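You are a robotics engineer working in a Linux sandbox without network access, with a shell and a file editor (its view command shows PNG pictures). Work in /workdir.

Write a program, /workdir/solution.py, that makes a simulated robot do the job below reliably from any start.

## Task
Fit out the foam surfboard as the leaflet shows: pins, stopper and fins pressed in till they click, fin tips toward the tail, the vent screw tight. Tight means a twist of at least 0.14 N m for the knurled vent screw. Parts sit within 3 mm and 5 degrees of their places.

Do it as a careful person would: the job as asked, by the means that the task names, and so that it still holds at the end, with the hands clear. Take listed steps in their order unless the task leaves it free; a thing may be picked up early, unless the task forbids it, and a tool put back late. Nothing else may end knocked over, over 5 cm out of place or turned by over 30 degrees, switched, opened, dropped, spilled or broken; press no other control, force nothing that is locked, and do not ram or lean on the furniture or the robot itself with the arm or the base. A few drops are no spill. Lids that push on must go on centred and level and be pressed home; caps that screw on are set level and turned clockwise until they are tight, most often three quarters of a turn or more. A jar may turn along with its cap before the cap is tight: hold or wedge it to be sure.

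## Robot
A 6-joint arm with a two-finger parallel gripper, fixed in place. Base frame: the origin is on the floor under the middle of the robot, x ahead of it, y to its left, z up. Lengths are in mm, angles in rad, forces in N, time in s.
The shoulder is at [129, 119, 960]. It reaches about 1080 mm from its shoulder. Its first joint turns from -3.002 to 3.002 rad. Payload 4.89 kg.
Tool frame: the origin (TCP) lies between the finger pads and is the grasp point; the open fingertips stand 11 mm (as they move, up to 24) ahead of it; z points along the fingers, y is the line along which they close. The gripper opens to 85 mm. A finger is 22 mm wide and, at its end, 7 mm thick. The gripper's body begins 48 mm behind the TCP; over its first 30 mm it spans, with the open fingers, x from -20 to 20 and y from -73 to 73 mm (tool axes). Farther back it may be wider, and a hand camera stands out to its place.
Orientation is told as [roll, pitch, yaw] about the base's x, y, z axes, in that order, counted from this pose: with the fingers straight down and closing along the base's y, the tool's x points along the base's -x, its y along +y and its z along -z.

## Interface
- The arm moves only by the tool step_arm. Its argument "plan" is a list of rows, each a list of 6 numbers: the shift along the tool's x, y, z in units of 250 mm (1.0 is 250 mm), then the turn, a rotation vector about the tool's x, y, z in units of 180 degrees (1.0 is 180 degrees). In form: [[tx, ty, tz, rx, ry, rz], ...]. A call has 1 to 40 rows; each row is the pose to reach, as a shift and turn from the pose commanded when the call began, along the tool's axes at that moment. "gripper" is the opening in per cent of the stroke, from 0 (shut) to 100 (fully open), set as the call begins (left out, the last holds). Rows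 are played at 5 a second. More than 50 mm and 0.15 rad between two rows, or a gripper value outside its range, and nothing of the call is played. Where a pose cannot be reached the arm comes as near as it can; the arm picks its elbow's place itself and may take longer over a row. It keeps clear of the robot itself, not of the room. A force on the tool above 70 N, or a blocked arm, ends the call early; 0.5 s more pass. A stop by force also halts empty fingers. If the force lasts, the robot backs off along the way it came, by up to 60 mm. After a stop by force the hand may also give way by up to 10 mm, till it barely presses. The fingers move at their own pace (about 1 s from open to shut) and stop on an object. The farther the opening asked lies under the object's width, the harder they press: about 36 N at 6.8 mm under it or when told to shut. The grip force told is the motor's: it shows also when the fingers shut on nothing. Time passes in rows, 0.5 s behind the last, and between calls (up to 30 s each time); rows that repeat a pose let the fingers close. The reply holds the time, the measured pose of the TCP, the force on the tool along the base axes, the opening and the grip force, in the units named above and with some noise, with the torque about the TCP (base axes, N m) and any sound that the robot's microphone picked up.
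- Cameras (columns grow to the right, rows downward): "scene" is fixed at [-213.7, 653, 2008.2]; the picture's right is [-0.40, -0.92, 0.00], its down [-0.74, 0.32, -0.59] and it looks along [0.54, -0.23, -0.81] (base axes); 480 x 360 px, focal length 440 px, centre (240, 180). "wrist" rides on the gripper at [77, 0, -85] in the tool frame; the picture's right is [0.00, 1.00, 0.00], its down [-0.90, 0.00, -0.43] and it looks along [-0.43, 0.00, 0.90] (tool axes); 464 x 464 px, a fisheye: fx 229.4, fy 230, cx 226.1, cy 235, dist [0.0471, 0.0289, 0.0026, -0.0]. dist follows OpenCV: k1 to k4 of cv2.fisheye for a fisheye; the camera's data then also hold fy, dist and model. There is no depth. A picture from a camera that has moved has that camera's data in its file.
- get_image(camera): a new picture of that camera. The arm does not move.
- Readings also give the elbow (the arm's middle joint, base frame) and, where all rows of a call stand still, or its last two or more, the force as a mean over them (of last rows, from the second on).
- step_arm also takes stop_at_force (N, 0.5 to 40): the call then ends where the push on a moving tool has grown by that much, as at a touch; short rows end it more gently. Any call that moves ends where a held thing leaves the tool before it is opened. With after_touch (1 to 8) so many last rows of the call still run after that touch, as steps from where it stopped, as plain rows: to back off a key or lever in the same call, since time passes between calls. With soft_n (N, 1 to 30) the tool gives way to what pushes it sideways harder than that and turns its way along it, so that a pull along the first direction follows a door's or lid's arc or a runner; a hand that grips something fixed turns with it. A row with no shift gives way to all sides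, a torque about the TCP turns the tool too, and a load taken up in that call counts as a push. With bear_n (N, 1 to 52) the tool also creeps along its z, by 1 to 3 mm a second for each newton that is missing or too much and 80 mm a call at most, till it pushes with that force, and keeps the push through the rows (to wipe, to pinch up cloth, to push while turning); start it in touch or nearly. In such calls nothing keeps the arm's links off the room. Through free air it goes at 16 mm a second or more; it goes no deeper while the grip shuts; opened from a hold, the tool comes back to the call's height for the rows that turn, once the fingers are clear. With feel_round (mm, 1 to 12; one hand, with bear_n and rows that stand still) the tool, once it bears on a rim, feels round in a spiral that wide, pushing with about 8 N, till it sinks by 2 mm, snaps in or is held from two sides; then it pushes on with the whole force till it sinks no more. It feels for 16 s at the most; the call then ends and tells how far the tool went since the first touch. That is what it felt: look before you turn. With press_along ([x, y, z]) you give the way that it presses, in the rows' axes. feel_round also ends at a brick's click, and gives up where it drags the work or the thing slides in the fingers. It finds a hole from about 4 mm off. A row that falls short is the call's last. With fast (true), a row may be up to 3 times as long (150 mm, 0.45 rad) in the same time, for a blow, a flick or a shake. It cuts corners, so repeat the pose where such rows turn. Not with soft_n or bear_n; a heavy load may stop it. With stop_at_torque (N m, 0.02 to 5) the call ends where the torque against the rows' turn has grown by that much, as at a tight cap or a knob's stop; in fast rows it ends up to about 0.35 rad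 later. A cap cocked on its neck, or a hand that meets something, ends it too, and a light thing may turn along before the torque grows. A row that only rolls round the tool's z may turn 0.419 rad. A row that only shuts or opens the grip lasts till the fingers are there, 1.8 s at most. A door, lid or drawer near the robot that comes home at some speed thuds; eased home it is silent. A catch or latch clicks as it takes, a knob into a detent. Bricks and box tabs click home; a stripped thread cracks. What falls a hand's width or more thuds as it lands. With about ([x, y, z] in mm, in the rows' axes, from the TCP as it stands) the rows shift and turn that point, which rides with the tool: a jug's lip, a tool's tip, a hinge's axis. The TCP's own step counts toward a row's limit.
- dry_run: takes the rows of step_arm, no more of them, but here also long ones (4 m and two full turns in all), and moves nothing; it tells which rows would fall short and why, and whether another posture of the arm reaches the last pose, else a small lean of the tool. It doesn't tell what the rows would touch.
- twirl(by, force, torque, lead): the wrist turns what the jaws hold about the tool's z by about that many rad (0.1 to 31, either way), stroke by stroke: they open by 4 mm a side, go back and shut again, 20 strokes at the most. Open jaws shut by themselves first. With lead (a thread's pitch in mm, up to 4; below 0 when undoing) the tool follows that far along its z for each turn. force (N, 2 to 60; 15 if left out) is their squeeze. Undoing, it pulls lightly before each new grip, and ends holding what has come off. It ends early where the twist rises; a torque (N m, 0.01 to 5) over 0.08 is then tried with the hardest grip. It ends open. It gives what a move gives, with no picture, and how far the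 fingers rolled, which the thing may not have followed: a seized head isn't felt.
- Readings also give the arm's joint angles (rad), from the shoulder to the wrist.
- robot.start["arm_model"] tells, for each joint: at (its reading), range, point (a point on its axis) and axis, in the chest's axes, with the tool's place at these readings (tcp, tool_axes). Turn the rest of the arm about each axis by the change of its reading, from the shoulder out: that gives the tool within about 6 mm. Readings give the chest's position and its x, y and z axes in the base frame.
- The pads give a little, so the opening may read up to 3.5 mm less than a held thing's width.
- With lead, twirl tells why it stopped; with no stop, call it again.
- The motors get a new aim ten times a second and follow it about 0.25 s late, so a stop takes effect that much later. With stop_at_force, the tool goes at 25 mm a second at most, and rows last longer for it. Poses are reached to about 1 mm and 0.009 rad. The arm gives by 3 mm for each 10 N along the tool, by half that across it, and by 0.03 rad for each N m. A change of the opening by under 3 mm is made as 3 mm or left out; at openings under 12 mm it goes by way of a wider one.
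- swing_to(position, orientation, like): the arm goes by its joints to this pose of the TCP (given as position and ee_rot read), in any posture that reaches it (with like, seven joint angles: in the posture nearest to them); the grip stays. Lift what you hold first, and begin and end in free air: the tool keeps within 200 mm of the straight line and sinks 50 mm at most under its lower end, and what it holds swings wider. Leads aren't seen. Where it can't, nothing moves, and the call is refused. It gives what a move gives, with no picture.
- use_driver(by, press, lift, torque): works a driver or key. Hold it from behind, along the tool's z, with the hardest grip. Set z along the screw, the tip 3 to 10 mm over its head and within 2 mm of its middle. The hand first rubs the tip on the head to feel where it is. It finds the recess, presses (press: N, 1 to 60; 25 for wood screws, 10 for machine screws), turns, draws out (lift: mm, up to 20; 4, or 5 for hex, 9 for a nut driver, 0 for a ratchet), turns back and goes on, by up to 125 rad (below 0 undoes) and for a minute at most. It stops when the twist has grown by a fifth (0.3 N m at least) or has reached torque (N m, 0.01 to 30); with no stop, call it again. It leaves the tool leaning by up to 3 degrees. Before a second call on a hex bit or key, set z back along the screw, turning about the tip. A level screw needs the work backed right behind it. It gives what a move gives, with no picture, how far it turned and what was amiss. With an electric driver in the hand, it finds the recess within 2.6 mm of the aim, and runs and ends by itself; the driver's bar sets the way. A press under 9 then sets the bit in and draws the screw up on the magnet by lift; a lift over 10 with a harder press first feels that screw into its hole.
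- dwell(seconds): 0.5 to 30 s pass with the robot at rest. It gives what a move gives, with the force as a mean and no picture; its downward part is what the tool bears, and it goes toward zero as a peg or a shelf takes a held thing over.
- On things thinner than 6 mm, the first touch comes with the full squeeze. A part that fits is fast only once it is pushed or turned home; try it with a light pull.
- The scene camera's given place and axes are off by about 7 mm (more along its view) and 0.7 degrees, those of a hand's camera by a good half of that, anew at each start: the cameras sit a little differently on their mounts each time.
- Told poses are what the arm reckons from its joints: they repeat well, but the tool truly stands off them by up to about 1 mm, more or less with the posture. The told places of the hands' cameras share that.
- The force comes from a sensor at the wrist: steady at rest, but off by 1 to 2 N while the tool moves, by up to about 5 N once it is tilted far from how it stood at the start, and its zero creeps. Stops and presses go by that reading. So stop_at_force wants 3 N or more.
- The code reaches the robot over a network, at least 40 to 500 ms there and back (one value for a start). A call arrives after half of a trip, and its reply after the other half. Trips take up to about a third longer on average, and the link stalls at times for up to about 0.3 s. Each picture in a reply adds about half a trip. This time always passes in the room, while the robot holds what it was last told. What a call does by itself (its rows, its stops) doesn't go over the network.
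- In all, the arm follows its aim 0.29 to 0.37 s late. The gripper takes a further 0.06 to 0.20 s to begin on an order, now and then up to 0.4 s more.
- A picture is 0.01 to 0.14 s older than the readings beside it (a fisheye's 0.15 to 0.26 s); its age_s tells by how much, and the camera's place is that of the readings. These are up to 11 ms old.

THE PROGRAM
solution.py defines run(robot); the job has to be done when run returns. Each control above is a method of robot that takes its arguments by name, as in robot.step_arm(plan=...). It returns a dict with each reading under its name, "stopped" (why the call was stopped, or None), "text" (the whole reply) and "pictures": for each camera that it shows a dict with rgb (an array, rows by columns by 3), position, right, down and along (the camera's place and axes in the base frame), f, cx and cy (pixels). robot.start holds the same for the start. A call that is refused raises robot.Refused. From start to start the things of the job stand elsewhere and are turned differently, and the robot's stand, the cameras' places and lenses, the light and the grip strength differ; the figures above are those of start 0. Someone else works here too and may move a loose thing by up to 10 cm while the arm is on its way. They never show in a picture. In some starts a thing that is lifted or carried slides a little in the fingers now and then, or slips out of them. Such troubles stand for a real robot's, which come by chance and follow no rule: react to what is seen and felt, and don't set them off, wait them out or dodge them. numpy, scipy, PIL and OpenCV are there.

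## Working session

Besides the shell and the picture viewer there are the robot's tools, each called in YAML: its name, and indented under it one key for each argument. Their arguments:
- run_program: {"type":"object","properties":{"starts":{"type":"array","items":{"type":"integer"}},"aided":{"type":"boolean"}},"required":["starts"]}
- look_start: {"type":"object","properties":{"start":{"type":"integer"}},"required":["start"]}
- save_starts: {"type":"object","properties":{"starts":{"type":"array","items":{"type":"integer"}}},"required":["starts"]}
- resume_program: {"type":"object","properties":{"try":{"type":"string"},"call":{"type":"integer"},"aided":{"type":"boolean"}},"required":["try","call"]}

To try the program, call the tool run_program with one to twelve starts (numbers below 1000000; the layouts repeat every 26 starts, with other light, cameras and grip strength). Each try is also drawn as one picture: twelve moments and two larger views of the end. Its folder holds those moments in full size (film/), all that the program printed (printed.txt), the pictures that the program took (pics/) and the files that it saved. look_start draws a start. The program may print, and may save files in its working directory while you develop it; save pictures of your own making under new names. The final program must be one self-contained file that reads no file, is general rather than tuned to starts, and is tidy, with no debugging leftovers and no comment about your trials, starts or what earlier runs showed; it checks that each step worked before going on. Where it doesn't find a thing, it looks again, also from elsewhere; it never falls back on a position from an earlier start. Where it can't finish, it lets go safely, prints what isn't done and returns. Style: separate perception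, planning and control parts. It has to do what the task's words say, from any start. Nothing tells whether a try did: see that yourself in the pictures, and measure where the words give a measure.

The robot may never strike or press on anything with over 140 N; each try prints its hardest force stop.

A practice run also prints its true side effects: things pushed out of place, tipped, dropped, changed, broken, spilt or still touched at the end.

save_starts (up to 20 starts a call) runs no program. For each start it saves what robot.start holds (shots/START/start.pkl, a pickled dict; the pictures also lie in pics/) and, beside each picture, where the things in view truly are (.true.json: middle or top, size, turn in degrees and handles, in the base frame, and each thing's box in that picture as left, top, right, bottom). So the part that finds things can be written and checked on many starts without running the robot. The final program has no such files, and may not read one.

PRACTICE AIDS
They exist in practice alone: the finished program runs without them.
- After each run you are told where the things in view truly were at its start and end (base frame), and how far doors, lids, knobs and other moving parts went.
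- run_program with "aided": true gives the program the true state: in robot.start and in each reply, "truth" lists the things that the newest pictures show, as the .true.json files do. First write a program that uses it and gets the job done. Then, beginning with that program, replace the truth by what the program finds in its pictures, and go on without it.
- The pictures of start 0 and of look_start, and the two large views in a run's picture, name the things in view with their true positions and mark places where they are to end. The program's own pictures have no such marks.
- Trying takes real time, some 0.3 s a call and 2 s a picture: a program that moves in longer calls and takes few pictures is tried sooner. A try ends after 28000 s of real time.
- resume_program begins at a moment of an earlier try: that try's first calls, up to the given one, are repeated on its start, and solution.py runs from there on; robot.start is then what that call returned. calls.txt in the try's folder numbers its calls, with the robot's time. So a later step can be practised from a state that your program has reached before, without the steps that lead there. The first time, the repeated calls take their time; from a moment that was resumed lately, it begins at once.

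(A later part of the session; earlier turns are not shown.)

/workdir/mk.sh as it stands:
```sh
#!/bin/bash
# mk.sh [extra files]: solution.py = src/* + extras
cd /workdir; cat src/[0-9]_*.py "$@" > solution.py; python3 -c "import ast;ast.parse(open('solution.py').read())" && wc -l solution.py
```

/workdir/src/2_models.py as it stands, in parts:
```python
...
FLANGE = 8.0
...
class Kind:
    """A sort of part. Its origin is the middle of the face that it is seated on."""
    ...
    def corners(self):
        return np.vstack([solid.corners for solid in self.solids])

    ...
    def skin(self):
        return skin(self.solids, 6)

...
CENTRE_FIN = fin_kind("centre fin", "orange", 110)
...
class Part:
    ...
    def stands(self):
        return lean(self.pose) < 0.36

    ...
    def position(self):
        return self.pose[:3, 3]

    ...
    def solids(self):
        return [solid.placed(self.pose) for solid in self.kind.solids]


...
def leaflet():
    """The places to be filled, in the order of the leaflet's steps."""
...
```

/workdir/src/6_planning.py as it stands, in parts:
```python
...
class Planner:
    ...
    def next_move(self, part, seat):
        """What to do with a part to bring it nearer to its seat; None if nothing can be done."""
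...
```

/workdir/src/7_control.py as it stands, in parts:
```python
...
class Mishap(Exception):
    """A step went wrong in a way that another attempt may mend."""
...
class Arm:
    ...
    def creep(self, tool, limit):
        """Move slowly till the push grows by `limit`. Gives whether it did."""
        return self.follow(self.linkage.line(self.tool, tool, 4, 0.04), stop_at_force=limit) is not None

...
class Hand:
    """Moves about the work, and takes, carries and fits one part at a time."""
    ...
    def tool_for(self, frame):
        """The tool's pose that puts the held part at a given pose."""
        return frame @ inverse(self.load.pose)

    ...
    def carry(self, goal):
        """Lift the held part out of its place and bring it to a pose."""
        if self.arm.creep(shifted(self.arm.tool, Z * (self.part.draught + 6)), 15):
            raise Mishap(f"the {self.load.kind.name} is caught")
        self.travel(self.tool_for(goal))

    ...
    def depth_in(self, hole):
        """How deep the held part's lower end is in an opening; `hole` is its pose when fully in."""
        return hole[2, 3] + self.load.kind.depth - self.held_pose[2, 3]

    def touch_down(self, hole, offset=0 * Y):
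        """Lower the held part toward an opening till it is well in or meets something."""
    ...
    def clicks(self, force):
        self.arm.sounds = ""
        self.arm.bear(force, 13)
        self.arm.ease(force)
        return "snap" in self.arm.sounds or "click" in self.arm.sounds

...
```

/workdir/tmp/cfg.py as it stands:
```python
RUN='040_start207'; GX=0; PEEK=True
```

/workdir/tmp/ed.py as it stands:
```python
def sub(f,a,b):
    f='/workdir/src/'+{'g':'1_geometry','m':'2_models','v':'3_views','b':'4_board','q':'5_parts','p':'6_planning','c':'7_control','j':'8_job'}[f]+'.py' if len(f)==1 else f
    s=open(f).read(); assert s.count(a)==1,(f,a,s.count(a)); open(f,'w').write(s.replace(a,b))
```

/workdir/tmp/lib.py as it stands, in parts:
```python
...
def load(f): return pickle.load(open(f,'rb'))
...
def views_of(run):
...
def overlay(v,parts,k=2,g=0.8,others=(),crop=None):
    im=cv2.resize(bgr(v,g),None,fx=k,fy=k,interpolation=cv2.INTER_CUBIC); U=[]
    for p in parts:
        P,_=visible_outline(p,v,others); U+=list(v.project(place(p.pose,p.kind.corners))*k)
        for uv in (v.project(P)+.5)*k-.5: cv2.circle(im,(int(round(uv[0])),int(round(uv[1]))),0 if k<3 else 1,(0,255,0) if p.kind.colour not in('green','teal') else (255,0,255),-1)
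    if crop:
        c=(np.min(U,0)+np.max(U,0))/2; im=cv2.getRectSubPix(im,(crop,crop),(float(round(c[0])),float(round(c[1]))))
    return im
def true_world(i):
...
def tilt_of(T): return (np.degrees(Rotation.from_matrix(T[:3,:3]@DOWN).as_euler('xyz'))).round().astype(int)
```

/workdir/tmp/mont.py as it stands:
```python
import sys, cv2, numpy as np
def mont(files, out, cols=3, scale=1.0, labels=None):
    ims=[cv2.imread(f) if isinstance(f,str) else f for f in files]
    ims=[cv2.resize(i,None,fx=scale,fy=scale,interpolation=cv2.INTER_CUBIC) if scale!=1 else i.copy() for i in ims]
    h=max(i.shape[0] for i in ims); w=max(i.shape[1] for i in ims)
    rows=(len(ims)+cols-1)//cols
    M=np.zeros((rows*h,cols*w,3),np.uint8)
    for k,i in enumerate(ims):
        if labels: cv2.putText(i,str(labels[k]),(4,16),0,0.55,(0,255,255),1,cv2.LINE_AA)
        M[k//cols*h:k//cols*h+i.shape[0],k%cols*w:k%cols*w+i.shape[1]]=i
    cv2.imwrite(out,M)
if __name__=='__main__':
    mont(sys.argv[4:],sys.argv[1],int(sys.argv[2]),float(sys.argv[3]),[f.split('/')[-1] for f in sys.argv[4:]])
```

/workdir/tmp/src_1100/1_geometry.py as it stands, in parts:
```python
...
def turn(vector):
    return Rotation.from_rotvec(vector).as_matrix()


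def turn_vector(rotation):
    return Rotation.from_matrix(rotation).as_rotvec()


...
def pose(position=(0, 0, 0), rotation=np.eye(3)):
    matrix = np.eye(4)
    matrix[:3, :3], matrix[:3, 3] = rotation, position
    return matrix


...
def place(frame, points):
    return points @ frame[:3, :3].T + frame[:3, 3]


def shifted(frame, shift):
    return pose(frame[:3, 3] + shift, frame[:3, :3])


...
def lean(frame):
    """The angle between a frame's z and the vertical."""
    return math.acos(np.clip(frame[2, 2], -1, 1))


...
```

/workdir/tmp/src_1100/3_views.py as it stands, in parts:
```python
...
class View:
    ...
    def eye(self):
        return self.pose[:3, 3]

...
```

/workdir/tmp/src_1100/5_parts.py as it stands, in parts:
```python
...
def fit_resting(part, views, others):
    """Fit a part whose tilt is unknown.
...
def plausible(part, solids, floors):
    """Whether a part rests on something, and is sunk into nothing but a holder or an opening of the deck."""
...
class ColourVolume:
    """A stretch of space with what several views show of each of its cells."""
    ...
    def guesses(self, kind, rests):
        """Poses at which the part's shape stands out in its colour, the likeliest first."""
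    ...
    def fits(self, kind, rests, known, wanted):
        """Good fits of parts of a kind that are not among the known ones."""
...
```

```bash
cd /workdir && cp -r src tmp/src_1200 && cat > tmp/e1.py <<'EOF'
import sys; sys.path.insert(0,'/workdir/tmp')
from ed import sub
sub('m','''    def stands(self):
        return lean(self.pose) < 0.36
''','''    def stands(self):
        """Whether it is about upright; a fin may also be tipped fore or aft in a slot."""
        if self.kind.form == "fin":
            return abs(self.pose[2, 1]) < 0.36 and lean(self.pose) < 1.0
        return lean(self.pose) < 0.36
''')
sub('m','''    return Kind(name, "fin", colour, tuple(solids), height, depth=15, tips=32, grips=tuple(grips),
                rests=(0 * X, math.pi / 2 * X, -math.pi / 2 * X, 0.25 * Y, -0.25 * Y), symmetry=1,
                lays=((math.pi / 2 * X, 2),))
''','''    tipped = [angle * Y for angle in (0.25, -0.25, 0.55, -0.55, -0.85)]
    return Kind(name, "fin", colour, tuple(solids), height, depth=15, tips=32, grips=tuple(grips),
                rests=(0 * X, math.pi / 2 * X, -math.pi / 2 * X, *tipped), symmetry=1,
                lays=((math.pi / 2 * X, 2),))
''')
sub('c','''            self.carry(shifted(seat, Z * (kind.depth + 22)))
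''','''            self.carry(shifted(seat, Z * (kind.depth + 36)))
''')
sub('c','''        depth = self.touch_down(seat)
        if depth < -2:
''','''        early = self.arm.creep(self.tool_for(shifted(seat, Z * (self.load.kind.depth + 12))), 4)
        depth = self.depth_in(seat) if early else self.touch_down(seat)
        if depth < -2:
''')
sub('c','''        for aside in (1.3, -1.3, 2.6, -2.6, None):
            before = self.depth_in(seat)
            if self.clicks(24):
                return
            if self.depth_in(seat) - before > 3 or aside is None:
''','''        mouth = self.depth_in(seat)
        for aside in (1.3, -1.3, 2.6, -2.6, 0, None):
            if self.clicks(24):
                return
            if self.depth_in(seat) - mouth > 3 or aside is None:
''')
sub('j','''        low, high = np.array([x - 190, y - 170, -100]), (x + 150, y + 170, 60)
''','''        low, high = np.array([x - 190, y - 170, -100]), (min(x + 150, 420), y + 170, 60)
''')
EOF
python3 tmp/e1.py; cat tmp/lib.py; cat tmp/h4.py; grep -n "look\|scan\|!!" runs/047_start403/log.txt | tail -70 | cut -c1-150
```

```text
import glob, pickle, json, os, sys, time
from mont import mont
for f in sorted(glob.glob('/workdir/src/[0-9]_*.py')): exec(compile(open(f).read(),f,'exec'))
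def load(f): return pickle.load(open(f,'rb'))
def true_board(T):
    f=[x for x in T if x['name']=='centre fin'][0]; yaw=math.radians(f['yaw']+90); B=turn(Z*yaw)
    return pose(np.array([*f['centre'][:2],830])-B@[130,380,0],B)
def bgr(v,g=1.0): return np.ascontiguousarray((255*(v.rgb[...,::-1]/255)**g).astype(np.uint8))
def views_of(run):
    d=run if os.path.isdir(run) else '/workdir/runs/'+run
    M=load(d+'/views.pkl'); F=sorted(glob.glob(d+'/pics/*_wrist.png'),key=lambda f:int(os.path.basename(f).split('_')[0]))[1:]
    F=F[len(F)-len(M):]; V=[]
    for m,f in zip(M,F):
        p={k:(np.array(x) if isinstance(x,list) else x) for k,x in json.load(open(f[:-3]+'json')).items()}; p['rgb']=cv2.imread(f)[...,::-1]
        cam=Camera(p); cam.mount=m['mount']; cam.white=m['white']
        v=View(cam,p,m['frame'],m['tool'],m['opening']); v.meta=m; V.append(v)
    return V
KIND={'fin box':(BOX,-4),'push pin':(PIN,-3.5),'knurled vent screw':(VENT,1),'leash stopper':(STOPPER,0),'side fin':(SIDE_FIN,42.5),'centre fin':(CENTRE_FIN,47.5)}
def true_parts(v,truth=None):
    out=[]
    for x in truth or v.meta['truth']:
        if x['name'] not in KIND: continue
        k,dz=KIND[x['name']]; T=pose(x['centre'],turn(Z*math.radians(x['yaw']+90)))@pose((10.5 if k.form=='fin' else 0,0,-dz))
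        p=Part(k,inverse(v.meta['frame'])@T); p.tilt=x['tilt']; out.append(p)
    return out
RUNS=['013_start0','013_start2','013_start14']+['014_start%d'%i for i in (1,5,6,11,17,22,45)]
def all_true(V):
    P=[]
    for v in V[-24:]:
        for p in true_parts(v):
            if not any(distance(p.pose,q.pose)<10 for q in P): P.append(p)
    return P
def rewhite(V):
    c=[v for v in V if 'measure_board' in v.meta['tag']][-8:]; w=deck_white(c)
    for v in V: v.camera.white=w
    return V
def overlay(v,parts,k=2,g=0.8,others=(),crop=None):
    im=cv2.resize(bgr(v,g),None,fx=k,fy=k,interpolation=cv2.INTER_CUBIC); U=[]
    for p in parts:
        P,_=visible_outline(p,v,others); U+=list(v.project(place(p.pose,p.kind.corners))*k)
        for uv in (v.project(P)+.5)*k-.5: cv2.circle(im,(int(round(uv[0])),int(round(uv[1]))),0 if k<3 else 1,(0,255,0) if p.kind.colour not in('green','teal') else (255,0,255),-1)
    if crop:
        c=(np.min(U,0)+np.max(U,0))/2; im=cv2.getRectSubPix(im,(crop,crop),(float(round(c[0])),float(round(c[1]))))
    return im
def true_world(i):
    s=load('/workdir/shots/%d/start.pkl'%i); T={}
    for f in glob.glob('/workdir/shots/%d/pics/*.true.json'%i):
        t=json.load(open(f)); t=t['things'] if isinstance(t,dict) else t
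        for x in t: T[(x['name'],*x['centre'])]=x
    T=list(T.values()); B=true_board(T)
    class v: meta=dict(frame=B)
    P=[p for p in true_parts(v,T) if p.kind is BOX]
    P+=[Part(PIN,pose((u,w,-62))) for u in (-50,0,50) for w in (-265,-325)]+[Part(VENT,pose((105,-265,-62))),Part(STOPPER,pose((105,-325,-62)))]
    P+=[Part(SIDE_FIN,pose((140,w,-67))) for w in (260,320)]+[Part(CENTRE_FIN,pose((140,380,-67)))]
    for p in P: p.home=None if p.kind is BOX else p.pose.copy()
    lk=Linkage(s['arm_model'],np.array(s['chest position'])); lk.hub=place(inverse(B),lk.hub)
    pl=Planner(lk); pl.parts=P; pl.learn_bench(); return pl
def tilt_of(T): return (np.degrees(Rotation.from_matrix(T[:3,:3]@DOWN).as_euler('xyz'))).round().astype(int)
from lib import *
V=views_of(sys.argv[1]); ix=eval(sys.argv[2])
mont([bgr(V[i],0.75) for i in ix],'/workdir/tmp/m1.png',min(len(ix),3),1.0,ix)
804:look 173 peek < close_views < examine < g
806:look 174 peek < close_views < examine < g
810:look 175 peek < close_views < examine < g
812:look 176 peek < close_views < examine < g
813:!! examine Lost('the centre fin is not where it was')
817:> scan 460 -185 ['centre fin']
820:look 177 peek < scan < g < search
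822:look 178 peek < scan < g < search
824:look 179 peek < scan < g < search
826:look 180 peek < scan < g < search
829:look 181 peek < close_views < examine < g
831:look 182 peek < close_views < examine < g
832:!! examine Lost('the centre fin is not where it was')
835:look 183 peek < close_views < examine < g
837:look 184 peek < close_views < examine < g
838:!! examine Lost('the centre fin is not where it was')
841:look 185 peek < close_views < examine < g
843:look 186 peek < close_views < examine < g
844:!! examine Lost('the centre fin is not where it was')
845:> scan 330 0 ['centre fin']
848:look 187 peek < scan < g < search
851:look 188 peek < scan < g < search
853:look 189 peek < scan < g < search
855:look 190 peek < scan < g < search
858:look 191 peek < close_views < examine < g
860:look 192 peek < close_views < examine < g
861:!! examine Lost('the centre fin is not where it was')
864:look 193 peek < close_views < examine < g
866:look 194 peek < close_views < examine < g
867:!! examine Lost('the centre fin is not where it was')
870:look 195 peek < close_views < examine < g
873:look 196 peek < close_views < examine < g
874:!! examine Lost('the centre fin is not where it was')
875:> scan 60 -310 ['centre fin']
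878:look 197 peek < scan < g < search
880:look 198 peek < scan < g < search
882:look 199 peek < scan < g < search
884:look 200 peek < scan < g < search
885:> scan 60 0 ['centre fin']
887:look 201 peek < scan < g < search
889:look 202 peek < scan < g < search
891:look 203 peek < scan < g < search
893:look 204 peek < scan < g < search
894:> scan 330 330 ['centre fin']
897:look 205 peek < scan < g < search
899:look 206 peek < scan < g < search
901:look 207 peek < scan < g < search
903:look 208 peek < scan < g < search
906:look 209 peek < close_views < examine < g
908:look 210 peek < close_views < examine < g
909:!! examine Lost('the centre fin is not where it was')
912:look 211 peek < close_views < examine < g
914:look 212 peek < close_views < examine < g
915:!! examine Lost('the centre fin is not where it was')
916:> scan 60 -540 ['centre fin']
920:look 213 peek < scan < g < search
922:look 214 peek < scan < g < search
925:look 215 peek < scan < g < search
927:look 216 peek < scan < g < search
928:> scan 60 310 ['centre fin']
931:look 217 peek < scan < g < search
933:look 218 peek < scan < g < search
935:look 219 peek < scan < g < search
937:look 220 peek < scan < g < search
938:> scan 60 540 ['centre fin']
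940:look 221 peek < scan < g < search
943:look 222 peek < scan < g < search
947:look 223 peek < scan < g < search
949:look 224 peek < scan < g < search
950:!! fill Unfinished('not found: centre fin')
```

```bash
cd /workdir && python3 - <<'EOF'
import sys; sys.path.insert(0,'/workdir/tmp')
from ed import sub
sub('j','''        near = np.maximum(self.lost.position[:2], (60, -np.inf)) if self.lost else (60, 280)
''','''        near = np.clip(self.lost.position[:2], (60, -540), (330, 540)) if self.lost else (60, 280)
''')
EOF
grep -n "look 9[0-9] \|look 10[0-9] \|> scan\|!!" runs/047_start403/log.txt | head -40 | cut -c1-150
cat > tmp/f403.py <<'EOF'
from lib import *
V=views_of('047_start403')
pl=true_world(0)
seats=leaflet()
for s in seats[:13]:
    s.part=next(p for p in pl.parts if p.kind is s.kind and p.position[2]<-20); s.part.pose=s.pose
pl.parts=[p for p in pl.parts if p.kind is not CENTRE_FIN]
for i in range(94,110): print(i,V[i].meta['tag'],V[i].eye.round())
i0=int(sys.argv[1]); x,y=60,0
t=time.time()
vol=ColourVolume(V[i0:i0+4],np.array([x-190,y-170,-100]),(x+150,y+170,60),4,pl.solids(),pl.floors)
F=vol.fits(CENTRE_FIN,CENTRE_FIN.rests,pl.parts,1)
print(time.time()-t)
for f in F: print(f.quality,f.doubt,f.pose[:3,3].round(1),np.degrees(turn_vector(f.pose[:3,:3])).round(1))
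P=Part(CENTRE_FIN,max(F,key=lambda f:f.quality).pose)
mont([overlay(v,[P],2,others=pl.solids(),crop=400) for v in V[i0:i0+4]],'/workdir/tmp/m1.png',4,1.0,range(4))
pl.parts.append(P)
m=pl.next_move(P,seats[13]); print(m.manner, tilt_of(m.grasp.tool))
EOF
cd tmp && python3 f403.py 99
```

```text
23:> scan 60 -310 ['fin box', 'pin', 'vent screw', 'leash stopper', 'side fin', 'centre fin']
33:> scan 60 310 ['fin box', 'pin', 'vent screw', 'leash stopper', 'side fin', 'centre fin']
486:look 90 peek < close_views < examine < g
491:look 91 take < g < advance < fill
510:look 92 peek < close_views < sits_right < g
512:look 93 peek < close_views < sits_right < g
517:look 94 peek < close_views < examine < g
519:look 95 peek < close_views < examine < g
524:look 96 take < g < advance < fill
574:look 97 peek < close_views < examine < g
576:look 98 peek < close_views < examine < g
577:!! examine Lost('the centre fin is not where it was')
581:> scan 60 -4 ['centre fin']
584:look 99 peek < scan < g < search
586:look 100 peek < scan < g < search
588:look 101 peek < scan < g < search
590:look 102 peek < scan < g < search
591:> scan 60 0 ['centre fin']
593:look 103 peek < scan < g < search
595:look 104 peek < scan < g < search
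597:look 105 peek < scan < g < search
599:look 106 peek < scan < g < search
600:> scan 330 0 ['centre fin']
602:look 107 peek < scan < g < search
605:look 108 peek < scan < g < search
607:look 109 peek < scan < g < search
615:!! examine Lost('the centre fin is not where it was')
629:!! examine Lost('the centre fin is not where it was')
633:> scan 463 68 ['centre fin']
654:!! examine Lost('the centre fin is not where it was')
658:> scan 456 106 ['centre fin']
674:!! examine Lost('the centre fin is not where it was')
680:!! examine Lost('the centre fin is not where it was')
686:!! examine Lost('the centre fin is not where it was')
687:> scan 330 0 ['centre fin']
704:!! examine Lost('the centre fin is not where it was')
712:!! examine Lost('the centre fin is not where it was')
718:!! examine Lost('the centre fin is not where it was')
719:> scan 330 330 ['centre fin']
742:!! examine Lost('the centre fin is not where it was')
94 peek < close_views < examine < g [ 96. 288. 149.]
95 peek < close_views < examine < g [ 92. 474. 150.]
96 take < g < advance < fill [ 64. 384. 157.]
97 peek < close_views < examine < g [-43.  95. 253.]
98 peek < close_views < examine < g [-42. -96. 253.]
99 peek < scan < g < search [ 62. -81. 284.]
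100 peek < scan < g < search [ 61.  78. 284.]
101 peek < scan < g < search [-69.  80. 285.]
102 peek < scan < g < search [-68. -81. 285.]
103 peek < scan < g < search [ 61. -77. 285.]
104 peek < scan < g < search [ 60.  82. 284.]
105 peek < scan < g < search [-68.  84. 285.]
106 peek < scan < g < search [-68. -77. 285.]
107 peek < scan < g < search [124. -44. 284.]
108 peek < scan < g < search [134.  84. 284.]
109 peek < scan < g < search [133.  84. 284.]
30.862537145614624Traceback (most recent call last):
  File "/workdir/tmp/f403.py", line 15, in <module>
    P=Part(CENTRE_FIN,max(F,key=lambda f:f.quality).pose)
                      ~~~^^^^^^^^^^^^^^^^^^^^^^^^^^
ValueError: max() iterable argument is empty
```

```bash
cd /workdir/tmp && cat > f403b.py <<'EOF'
from lib import *
V=views_of('047_start403')
pl=true_world(0)
seats=leaflet()
for s in seats[:13]:
    s.part=next(p for p in pl.parts if p.kind is s.kind and p.position[2]<-20); s.part.pose=s.pose
pl.parts=[p for p in pl.parts if p.kind is not CENTRE_FIN]
i0=int(sys.argv[1]); x,y=60,0
vol=ColourVolume(V[i0:i0+4],np.array([x-190,y-170,-100]),(x+150,y+170,60),4,pl.solids(),pl.floors)
G=vol.guesses(CENTRE_FIN,CENTRE_FIN.rests); print(len(G))
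R=[]
for g in G[:14]:
    f=fit_resting(Part(CENTRE_FIN,g),vol.views,vol.solids)
    print(g[:3,3].round(),np.degrees(turn_vector(g[:3,:3])).round(),'->',round(f.quality,2),round(f.doubt,2),f.pose[:3,3].round(1),np.degrees(turn_vector(f.pose[:3,:3])).round(1),plausible(Part(CENTRE_FIN,f.pose),vol.solids,vol.floors)); R.append(f)
P=Part(CENTRE_FIN,max(R,key=lambda f:f.quality).pose)
mont([overlay(v,[P],2,others=pl.solids(),crop=400) for v in V[97:103]],'/workdir/tmp/m1.png',3,1.0,range(6))
EOF
python3 f403b.py 99
```

```text
243
[-66.  -3.  19.] [-1. 14.  7.] -> 0.08 0.49 [-73.6  -2.3  22.5] [-2.  16.9  3.2] True
[-56.  -1.  20.] [0. 0. 7.] -> 0.82 0.2 [ 5.2 -0.5 24.5] [  2.  -48.7   0.8] False
[-34.   0.  22.] [  1. -14.   7.] -> 0.96 0.27 [ 2.7  0.1 27.6] [  2.7 -52.5   1.1] False
[ 6. -1. 19.] [  22.    1. -171.] -> 0.11 0.3 [ 0.8  2.6 21.9] [  18.4   13.3 -173.7] True
[-54.   0.  22.] [  1. -14.   7.] -> 0.96 0.25 [ 2.6  0.2 27.6] [  2.8 -52.6   1.1] False
[-36.  -1.  20.] [0. 0. 7.] -> 0.96 0.28 [ 2.7  0.3 27.5] [  2.8 -52.6   1.1] False
[-12.  -3.  20.] [  -0.   -0. -173.] -> 0.15 0.34 [-21.7  -0.3  14.8] [ -31.9    2.3 -174.9] True
[-8.  4. 34.] [ 2. 31. -7.] -> 0.13 0.37 [-9.3  0.4 31.2] [-7.7 22.3 -4.3] True
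[-1. -6. 18.] [ -21.   -3. -164.] -> 0.48 0.24 [-52.5  -7.4  24. ] [ -73.2   -6.7 -162.4] False
[-18.   4.  10.] [  1. -14.   7.] -> 0.95 0.28 [ 3.3  0.1 27.3] [  2.7 -52.2   1.1] False
[-33.   0.  36.] [  2. -31.   7.] -> 0.95 0.23 [ 2.9  0.1 27.6] [  2.7 -52.5   1.1] False
[-46.  -3.  19.] [-1. 14.  7.] -> 0.4 0.3 [-32.7  -7.1  21. ] [ -8.7  -5.4 -10.9] False
[-34.  -2.  18.] [ 22.  -0. 179.] -> 0.59 0.22 [-61.8  -3.7  25.2] [ -73.4   -1.3 -162.2] False
[-18.  -2.  34.] [  0. -49.   0.] -> 0.96 0.19 [ 2.9  0.1 27.6] [  2.7 -52.6   1.1] False
```

View /workdir/tmp/m1.png

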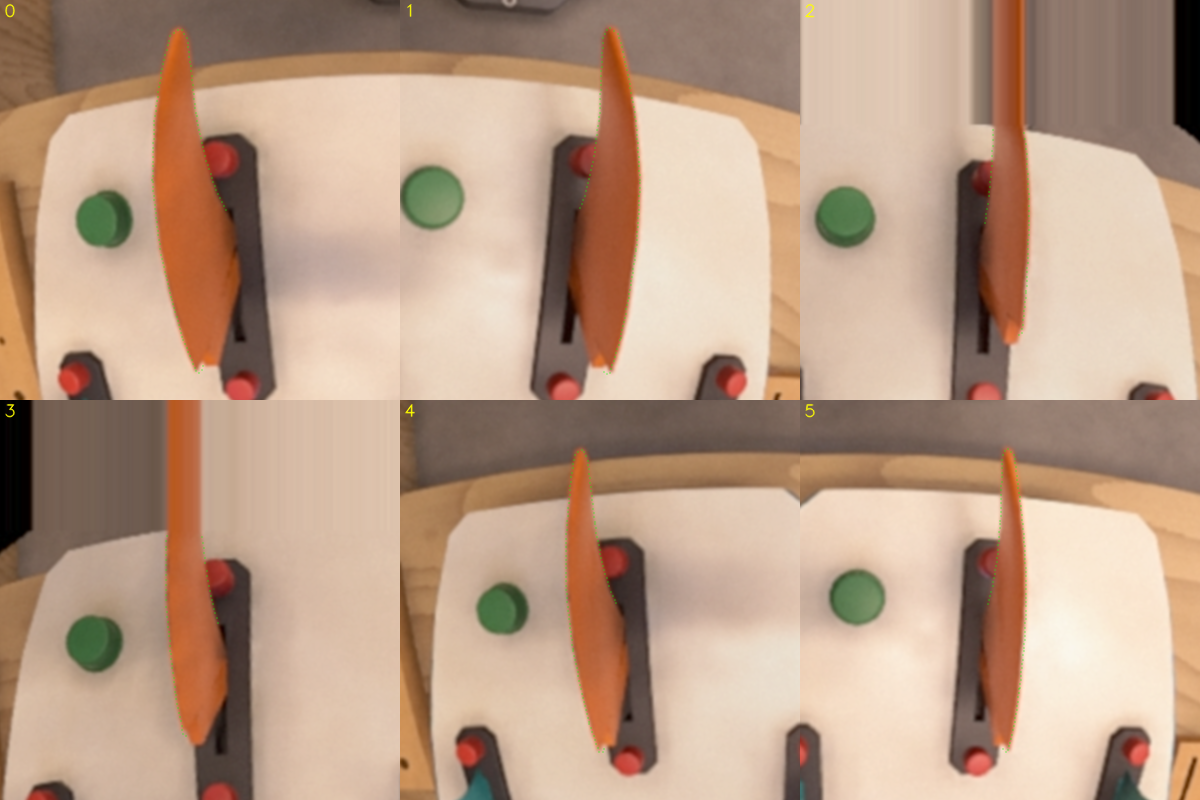

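```bash
cd /workdir && python3 - <<'EOF'
import sys; sys.path.insert(0,'/workdir/tmp')
from ed import sub
sub('m','''and lean(self.pose) < 1.0
''','''and lean(self.pose) < 1.2
''')
sub('m','''        points = self.kind.skin
        return place(self.pose, points[points[:, 2] >= 0] if self.may_be_sunk else points)
''','''        points = place(self.pose, self.kind.skin)
        above = (self.kind.skin[:, 2] >= 0) & (points[:, 2] > self.bottom + min(self.draught - 1, DEEPEST_HOLDER))
        return points[above] if self.may_be_sunk else points
''')
sub('m','''FLANGE = 8.0
''','''FLANGE = 8.0
DEEPEST_HOLDER = 20.0
''')
EOF
cd tmp && python3 f403.py 99 | tail -8
```

```text
106 peek < scan < g < search [-68. -77. 285.]
107 peek < scan < g < search [124. -44. 284.]
108 peek < scan < g < search [134.  84. 284.]
109 peek < scan < g < search [133.  84. 284.]
1.6042094230651855
0.8201839795857545 0.20255063984250748 [ 5.2 -0.5 24.5] [  2.  -48.7   0.8]
0.9640242501891185 0.27238865682088464 [ 2.7  0.1 27.6] [  2.7 -52.5   1.1]
fit [  3 -53   0]
```

```bash
cd /workdir && echo "RUN='047_start403'; GX=None; PEEK=True" > tmp/cfg.py; ./mk.sh dev/log.py dev/t1.py tmp/cfg.py dev/res.py; sed -n 560,580p runs/047_start403/calls.txt | cut -c1-120; sed -n 566,577p runs/047_start403/log.txt | cut -c1-200
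```

```text
2059 solution.py
560 1061.4 s step_arm
561 1063.0 s step_arm
562 1064.2 s dwell
563 1064.5 s get_image
564 1066.7 s step_arm
565 1068.0 s dwell
566 1068.3 s get_image
567 1069.9 s step_arm
568 1071.6 s step_arm
569 1075.0 s step_arm
570 1076.6 s step_arm
571 1077.8 s step_arm
572 1079.1 s dwell
573 1079.4 s get_image
574 1081.6 s step_arm
575 1083.1 s dwell
576 1083.5 s get_image
577 1085.4 s step_arm
578 1086.7 s dwell
579 1087.0 s get_image
580 1089.2 s step_arm
 #554 step_arm 13 {'bear_n': 24} t 1051.0 p [  2.5  -2.7 106.6] F [1.6, 0.2, 23.6] T [-0.05, 0.37, -0.02] w 6.0 mean force: [1.08, 0.12, 20.78]
 #555 step_arm 1  t 1052.2 p [  2.   -2.6 106.8] F [1.5, -0.1, 9.5] T [0.12, 0.12, -0.02] w 6.0 
 #556 step_arm 24 {'stop_at_force': 4} t 1053.5 p [  1.9  -2.6 106.9] F [0.7, -0.4, 0.4] T [0.14, -0.06, -0.01] w 6.0 stopped in row 2: the force on the tool changed by as much as was asked; 
 #557 step_arm 1 {'gripper': 37.6} t 1055.1 p [  0.8  -2.1 106.6] F [0.6, -1.2, -0.9] T [0.21, 0.06, 0.0] w 32.0 mean force: [0.82, -0.95, -0.7]
 #558 step_arm 3 {'stop_at_force': 12} t 1056.8 p [  0.9  -2.2 119. ] F [0.5, -0.6, -0.4] T [0.12, 0.05, -0.02] w 32.0 
 #559 step_arm 12 {'stop_at_force': 12} t 1060.1 p [  0.8  -2.2 162.9] F [1.1, -0.8, -0.2] T [0.15, 0.13, -0.02] w 32.0 
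 #560 step_arm 1  t 1061.4 p [  1.   -2.3 169.4] F [1.1, -0.9, -1.2] T [0.16, 0.13, -0.01] w 32.0 
 #561 step_arm 3  t 1063.0 p [ 32.6  91.6 169.1] F [0.6, 0.0, -0.5] T [0.04, 0.04, -0.02] w 32.0 
look 97 peek < close_views < examine < g
 #564 step_arm 5  t 1066.7 p [ 33.9 -98.3 169.4] F [0.4, 0.1, 0.6] T [0.0, 0.03, 0.0] w 32.0 
look 98 peek < close_views < examine < g
!! examine Lost('the centre fin is not where it was')
```

resume_program:
  try: "047_start403"
  call: 508
  aided: true

```text
start 403: the program ran to its end; ended at 1033 s after 38 calls; force stops 0; side effects: none; picture: runs/052_start403/film.png
truly, at the start (base frame, mm): fin box middle [385.0, 540.0, 752.0], turned -39.0 degrees; fin box middle [344.0, 598.0, 752.0], turned -45.0 degrees; fin box middle [292.0, 632.0, 752.0], turned -43.0 degrees; push pin middle [733.0, 174.0, 765.0], turned -45.0 degrees; push pin middle [775.0, 132.0, 765.0], turned -45.0 degrees; push pin middle [768.0, 209.0, 765.0], turned -45.0 degrees; push pin middle [810.0, 167.0, 765.0], turned -45.0 degrees; push pin middle [803.0, 245.0, 765.0], turned -45.0 degrees; push pin middle [846.0, 202.0, 765.0], turned -45.0 degrees; knurled vent screw middle [842.0, 284.0, 769.0], turned -45.0 degrees; leash stopper middle [885.0, 241.0, 768.0], turned -45.0 degrees; centre fin middle [404.0, 757.0, 810.0], turned -45.0 degrees; side fin middle [446.0, 715.0, 805.0], turned -45.0 degrees; side fin middle [489.0, 672.0, 805.0], turned -45.0 degrees
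truly, at the end (base frame, mm): fin box middle [580.0, 397.0, 826.0], turned -45.0 degrees; fin box middle [579.0, 568.0, 826.0], turned -45.0 degrees; fin box middle [751.0, 395.0, 826.0], turned -45.0 degrees; push pin middle [535.0, 351.0, 835.0], turned -45.0 degrees; push pin middle [797.0, 441.0, 835.0], turned -45.0 degrees; push pin middle [534.0, 523.0, 835.0], turned -45.0 degrees; push pin middle [706.0, 350.0, 835.0], turned -21.0 degrees; push pin middle [626.0, 442.0, 835.0], turned -45.0 degrees; push pin middle [624.0, 613.0, 835.0], turned -45.0 degrees; knurled vent screw middle [690.0, 506.0, 831.0], turned -45.0 degrees; leash stopper middle [609.0, 312.0, 830.0], turned -45.0 degrees; centre fin middle [573.0, 390.0, 886.0], turned -45.0 degrees; side fin middle [572.0, 561.0, 881.0], turned -45.0 degrees; side fin middle [745.0, 388.0, 881.0], turned -45.0 degrees
held true-prior ([0.4, 0.2, 0.0], 1)
The board is fitted out.
```

resume_program:
  try: "047_start403"
  call: 560
  aided: true

```text
start 403: the program ran to its end; ended at 1238 s after 117 calls; force stops 0; side effects: none; picture: runs/053_start403/film.png
truly, at the start (base frame, mm): fin box middle [385.0, 540.0, 752.0], turned -39.0 degrees; fin box middle [344.0, 598.0, 752.0], turned -45.0 degrees; fin box middle [292.0, 632.0, 752.0], turned -43.0 degrees; push pin middle [733.0, 174.0, 765.0], turned -45.0 degrees; push pin middle [775.0, 132.0, 765.0], turned -45.0 degrees; push pin middle [768.0, 209.0, 765.0], turned -45.0 degrees; push pin middle [810.0, 167.0, 765.0], turned -45.0 degrees; push pin middle [803.0, 245.0, 765.0], turned -45.0 degrees; push pin middle [846.0, 202.0, 765.0], turned -45.0 degrees; knurled vent screw middle [842.0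, 284.0, 769.0], turned -45.0 degrees; leash stopper middle [885.0, 241.0, 768.0], turned -45.0 degrees; centre fin middle [404.0, 757.0, 810.0], turned -45.0 degrees; side fin middle [446.0, 715.0, 805.0], turned -45.0 degrees; side fin middle [489.0, 672.0, 805.0], turned -45.0 degrees
truly, at the end (base frame, mm): fin box middle [580.0, 397.0, 826.0], turned -45.0 degrees; fin box middle [579.0, 568.0, 826.0], turned -45.0 degrees; fin box middle [751.0, 395.0, 826.0], turned -45.0 degrees; push pin middle [535.0, 351.0, 835.0], turned -45.0 degrees; push pin middle [797.0, 441.0, 835.0], turned -45.0 degrees; push pin middle [534.0, 523.0, 835.0], turned -45.0 degrees; push pin middle [706.0, 350.0, 835.0], turned -21.0 degrees; push pin middle [626.0, 442.0, 835.0], turned -45.0 degrees; push pin middle [624.0, 613.0, 835.0], turned -45.0 degrees; knurled vent screw middle [690.0, 506.0, 831.0], turned -45.0 degrees; leash stopper middle [609.0, 312.0, 830.0], turned -45.0 degrees; centre fin middle [573.0, 390.0, 886.0], turned -46.0 degrees; side fin middle [572.0, 561.0, 881.0], turned -45.0 degrees; side fin middle [745.0, 388.0, 881.0], turned -45.0 degrees
centre fin: the centre fin is not where it was
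The board is fitted out.
```

```bash
cd /workdir && grep -v "^look" runs/053_start403/log.txt | tail -48 | cut -c1-210
```

```text
 #29 step_arm 1  t 1106.0 p [138.2 388.6 200.2] F [0.4, -0.2, 0.2] T [0.07, 0.01, -0.01] w 44.8 
 #32 step_arm 4  t 1109.6 p [  6.4 389.9 200.5] F [1.4, -0.1, -0.8] T [0.02, 0.18, 0.01] w 44.8 
 #35 step_arm 5  t 1113.4 p [  6.9 230.1 199.7] F [1.5, -0.3, -0.2] T [0.05, 0.18, 0.01] w 44.8 
> scan 60 540 ['centre fin']
 #38 step_arm 7  t 1118.4 p [127.4 454.1 199.4] F [0.8, -1.0, -0.5] T [0.17, 0.08, 0.02] w 44.8 
 #39 step_arm 1  t 1119.5 p [126.9 455.1 199.6] F [0.8, -0.3, -0.6] T [0.09, 0.09, -0.02] w 44.8 
 #42 step_arm 4  t 1123.4 p [ 60.5 569.5 199.8] F [0.3, -0.6, 0.0] T [0.12, -0.01, 0.01] w 44.8 
 #43 step_arm 1  t 1124.6 p [ 63.1 569.  200.6] F [0.8, -0.1, -0.5] T [0.05, 0.09, -0.02] w 44.8 
 #46 step_arm 1  t 1127.7 p [ 60.7 567.6 199.9] F [0.7, -0.8, -0.1] T [0.15, 0.07, 0.0] w 44.8 
 #47 step_arm 2  t 1129.0 p [  7.4 620.  200.8] F [1.4, 0.1, 0.0] T [0.02, 0.18, 0.0] w 44.8 
 #50 step_arm 4  t 1132.7 p [  7.1 459.7 199.7] F [0.5, -0.6, -0.7] T [0.1, 0.05, 0.0] w 44.8 
> scan 330 330 ['centre fin']
 #53 step_arm 8  t 1137.9 p [199.5 217.7 199.8] F [1.2, -0.6, -0.1] T [0.1, 0.13, 0.01] w 44.8 
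 #56 step_arm 4  t 1141.9 p [172.2 338.8 200.5] F [0.8, -0.1, -1.4] T [0.05, 0.06, -0.01] w 44.8 
 #59 step_arm 1  t 1145.3 p [161.5 369.6 199.5] F [0.1, 0.1, -1.0] T [0.0, -0.02, 0.0] w 44.8 
 #62 step_arm 4  t 1149.0 p [197.2 235.7 200.4] F [1.0, -1.0, -0.8] T [0.17, 0.1, 0.0] w 44.8 
 #65 step_arm 1  t 1164.7 p [191.1 259.6 200.8] F [1.2, -0.4, -1.3] T [0.1, 0.13, -0.01] w 44.8 
 #66 step_arm 4  t 1166.5 p [228.6 267.7  84.2] F [0.7, -0.4, -1.3] T [0.07, 0.04, 0.01] w 44.8 
 #69 step_arm 4  t 1170.6 p [247.6 123.2  84.5] F [1.1, -0.2, -1.5] T [0.04, 0.13, -0.01] w 44.8 
!! examine Lost('the centre fin is not where it was')
> scan 60 0 ['centre fin']
 #72 step_arm 4  t 1174.2 p [208.2 122.2 199.4] F [0.7, -0.3, -1.2] T [0.08, 0.08, -0.01] w 44.8 
 #73 step_arm 6  t 1176.4 p [136.7 -80.1 201.4] F [1.3, -0.5, -0.9] T [0.09, 0.17, -0.01] w 44.8 
 #76 step_arm 4  t 1180.0 p [137.7  80.1 201.2] F [0.7, -1.1, -1.0] T [0.2, 0.09, 0.0] w 44.8 
 #79 step_arm 4  t 1183.6 p [  6.4  80.  200.2] F [0.3, -1.3, -0.5] T [0.21, 0.03, -0.01] w 44.8 
 #82 step_arm 5  t 1187.3 p [  7.  -79.9 200.8] F [1.2, -0.7, -0.6] T [0.13, 0.11, 0.0] w 44.8 
 #85 step_arm 1  t 1191.3 p [ 29.9 -93.6 200.1] F [0.5, -0.6, -0.9] T [0.1, 0.03, 0.0] w 44.8 
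 #86 step_arm 2  t 1192.7 p [ 30.3 -94.6 143.6] F [1.3, -0.7, -0.9] T [0.13, 0.17, 0.01] w 44.8 
 #89 step_arm 5  t 1196.5 p [ 31.1  96.1 143.1] F [1.8, -0.8, -1.3] T [0.14, 0.22, -0.02] w 44.8 
= examine q0.98 centre fin [-0.3, -0.3, 9.2] h-0.3 lean1.9 true-est ([-0.4, 1.7, -0.2], 2)
 #94 step_arm 5  t 1202.1 p [ 31.4 -94.5 144.3] F [1.0, -1.0, 0.0] T [0.14, 0.12, -0.02] w 44.8 
= examine q0.98 centre fin [-0.3, -0.1, 9.2] h-0.4 lean1.8 true-est ([-0.4, 1.6, -0.3], 2)
> move fit tilt [-1.0, -1.0] yaw-0 -> [0.0, 0.0] yaw-0 at [0.0, 0.0, 8.0] w7  0s
 #97 step_arm 1  t 1205.2 p [ 31.3 -94.3 150.3] F [1.1, -0.3, -1.1] T [0.07, 0.13, -0.01] w 44.8 
 #98 step_arm 3 {'gripper': 37.6} t 1206.8 p [ -2.8   1.  149.5] F [1.0, -0.9, -0.7] T [0.18, 0.1, 0.0] w 32.0 
 #101 step_arm 19 {'stop_at_force': 6} t 1213.5 p [-1.7  1.1 73.7] F [0.3, -0.5, -0.7] T [0.1, 0.0, 0.0] w 32.0 
 #102 step_arm 3 {'stop_at_force': 6} t 1215.1 p [-1.5  1.3 65.5] F [0.8, -1.1, -1.0] T [0.19, 0.07, 0.02] w 32.0 
 #103 step_arm 1 {'gripper': 0.0} t 1216.8 p [-1.6  1.5 65.4] F [0.6, -0.4, -0.8] T [0.16, 0.14, 0.04] w 6.4 mean force: [0.69, -0.8, -1.0]
= take centre fin [-0.3, -0.0, 9.2] h-0.2 lean1.8 true-est ([-0.5, 1.3, -0.3], 2)
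 #104 step_arm 13 {'bear_n': 24} t 1220.5 p [-0.6  0.8 64. ] F [-3.4, -1.3, 23.5] T [0.3, 0.14, 0.06] w 6.4 mean force: [-2.42, -1.47, 20.5] | heard: snap
 #105 step_arm 1  t 1221.7 p [-0.7  0.9 64. ] F [2.0, 0.2, 11.1] T [0.33, 0.02, 0.08] w 6.4 
 #106 step_arm 1 {'gripper': 37.6} t 1224.1 p [-0.7  0.8 64. ] F [1.1, -1.0, -1.1] T [0.18, 0.12, 0.01] w 32.0 mean force: [1.01, -1.05, -1.03]
 #107 step_arm 3 {'stop_at_force': 12} t 1225.7 p [-1.1  0.9 70.2] F [1.3, -0.3, -0.9] T [0.07, 0.14, 0.01] w 32.0 
 #108 step_arm 13 {'stop_at_force': 12} t 1229.3 p [ -1.4   1.3 121.4] F [0.3, -0.2, -1.2] T [0.05, 0.0, 0.0] w 32.0 
 #109 step_arm 1  t 1230.4 p [ -1.3   1.4 143. ] F [1.1, -0.4, -0.5] T [0.08, 0.11, -0.01] w 32.0 
 #110 step_arm 3  t 1232.0 p [ 32.2  95.1 142.8] F [0.9, -1.6, -0.6] T [0.25, 0.09, 0.0] w 32.0 
 #113 step_arm 5  t 1235.8 p [ 31.8 -94.9 142.7] F [1.3, -0.7, -0.2] T [0.1, 0.15, 0.0] w 32.0 
= sits_right q0.98 [-0.1, 0.0, 0.1] [-0.0, 0.1, -0.6] true ([0.7, 1.3, -0.0], 0)
```

View /workdir/runs/053_start403/film.png

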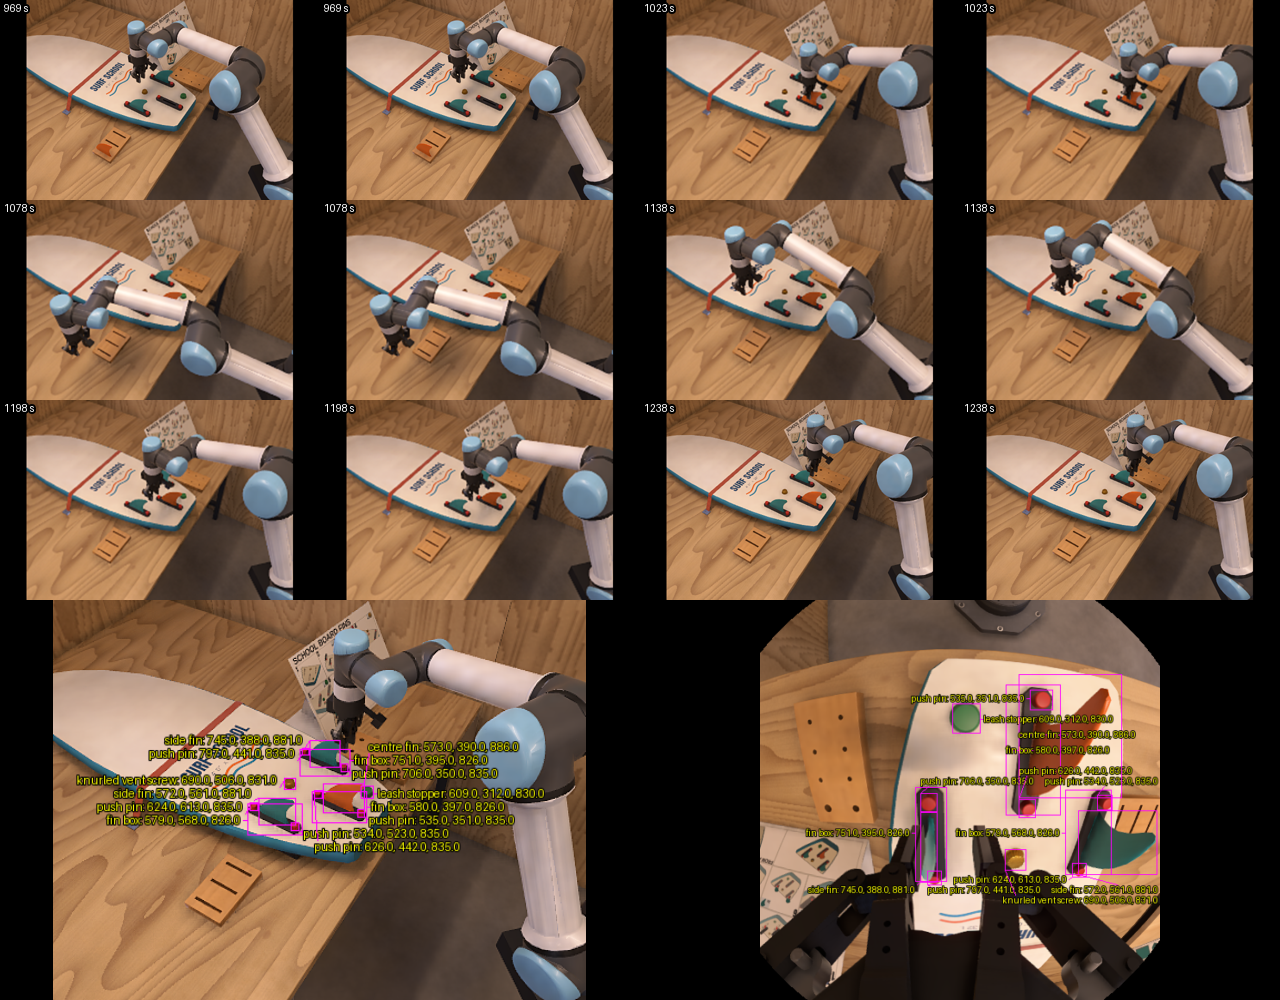

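```bash
cd /workdir && cat > dev/tip.py <<'EOF'

# leave the fin tipped in its slot, once (development only)
_br=Hand.bring; DONE=[]
def bring(self,seat):
    if DONE: return _br(self,seat)
    DONE.append(1)
    R=turn(Y*TIP); low=(self.load.kind.corners@R[2]).min()
    corner=R@np.array([38.5*np.sign(TIP),0,-15])
    goal=pose((CX-corner[0],0,FLANGE-low),R)
    self.carry(shifted(goal,Z*25)); self.arm.creep(self.tool_for(shifted(goal,-Z*14)),4)
    raise Mishap('staged')
Hand.bring=bring
EOF
echo "RUN='047_start403'; GX=None; PEEK=False; TIP=-0.8; CX=-10" > tmp/cfg.py; ./mk.sh dev/log.py dev/t1.py tmp/cfg.py dev/res.py dev/tip.py
```

```text
2071 solution.py
```

resume_program:
  try: "047_start403"
  call: 508
  aided: true

```text
start 403: the program ran to its end; ended at 1072 s after 58 calls; force stops 0; side effects: none; picture: runs/054_start403/film.png
truly, at the start (base frame, mm): fin box middle [385.0, 540.0, 752.0], turned -39.0 degrees; fin box middle [344.0, 598.0, 752.0], turned -45.0 degrees; fin box middle [292.0, 632.0, 752.0], turned -43.0 degrees; push pin middle [733.0, 174.0, 765.0], turned -45.0 degrees; push pin middle [775.0, 132.0, 765.0], turned -45.0 degrees; push pin middle [768.0, 209.0, 765.0], turned -45.0 degrees; push pin middle [810.0, 167.0, 765.0], turned -45.0 degrees; push pin middle [803.0, 245.0, 765.0], turned -45.0 degrees; push pin middle [846.0, 202.0, 765.0], turned -45.0 degrees; knurled vent screw middle [842.0, 284.0, 769.0], turned -45.0 degrees; leash stopper middle [885.0, 241.0, 768.0], turned -45.0 degrees; centre fin middle [404.0, 757.0, 810.0], turned -45.0 degrees; side fin middle [446.0, 715.0, 805.0], turned -45.0 degrees; side fin middle [489.0, 672.0, 805.0], turned -45.0 degrees
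truly, at the end (base frame, mm): fin box middle [580.0, 397.0, 826.0], turned -45.0 degrees; fin box middle [579.0, 568.0, 826.0], turned -45.0 degrees; fin box middle [751.0, 395.0, 826.0], turned -45.0 degrees; push pin middle [535.0, 351.0, 835.0], turned -45.0 degrees; push pin middle [797.0, 441.0, 835.0], turned -45.0 degrees; push pin middle [534.0, 523.0, 835.0], turned -45.0 degrees; push pin middle [706.0, 350.0, 835.0], turned -21.0 degrees; push pin middle [626.0, 442.0, 835.0], turned -45.0 degrees; push pin middle [624.0, 613.0, 835.0], turned -45.0 degrees; knurled vent screw middle [690.0, 506.0, 831.0], turned -45.0 degrees; leash stopper middle [609.0, 312.0, 830.0], turned -45.0 degrees; centre fin middle [573.0, 390.0, 886.0], turned -45.0 degrees; side fin middle [572.0, 561.0, 881.0], turned -45.0 degrees; side fin middle [745.0, 388.0, 881.0], turned -45.0 degrees
centre fin: staged
The board is fitted out.
```

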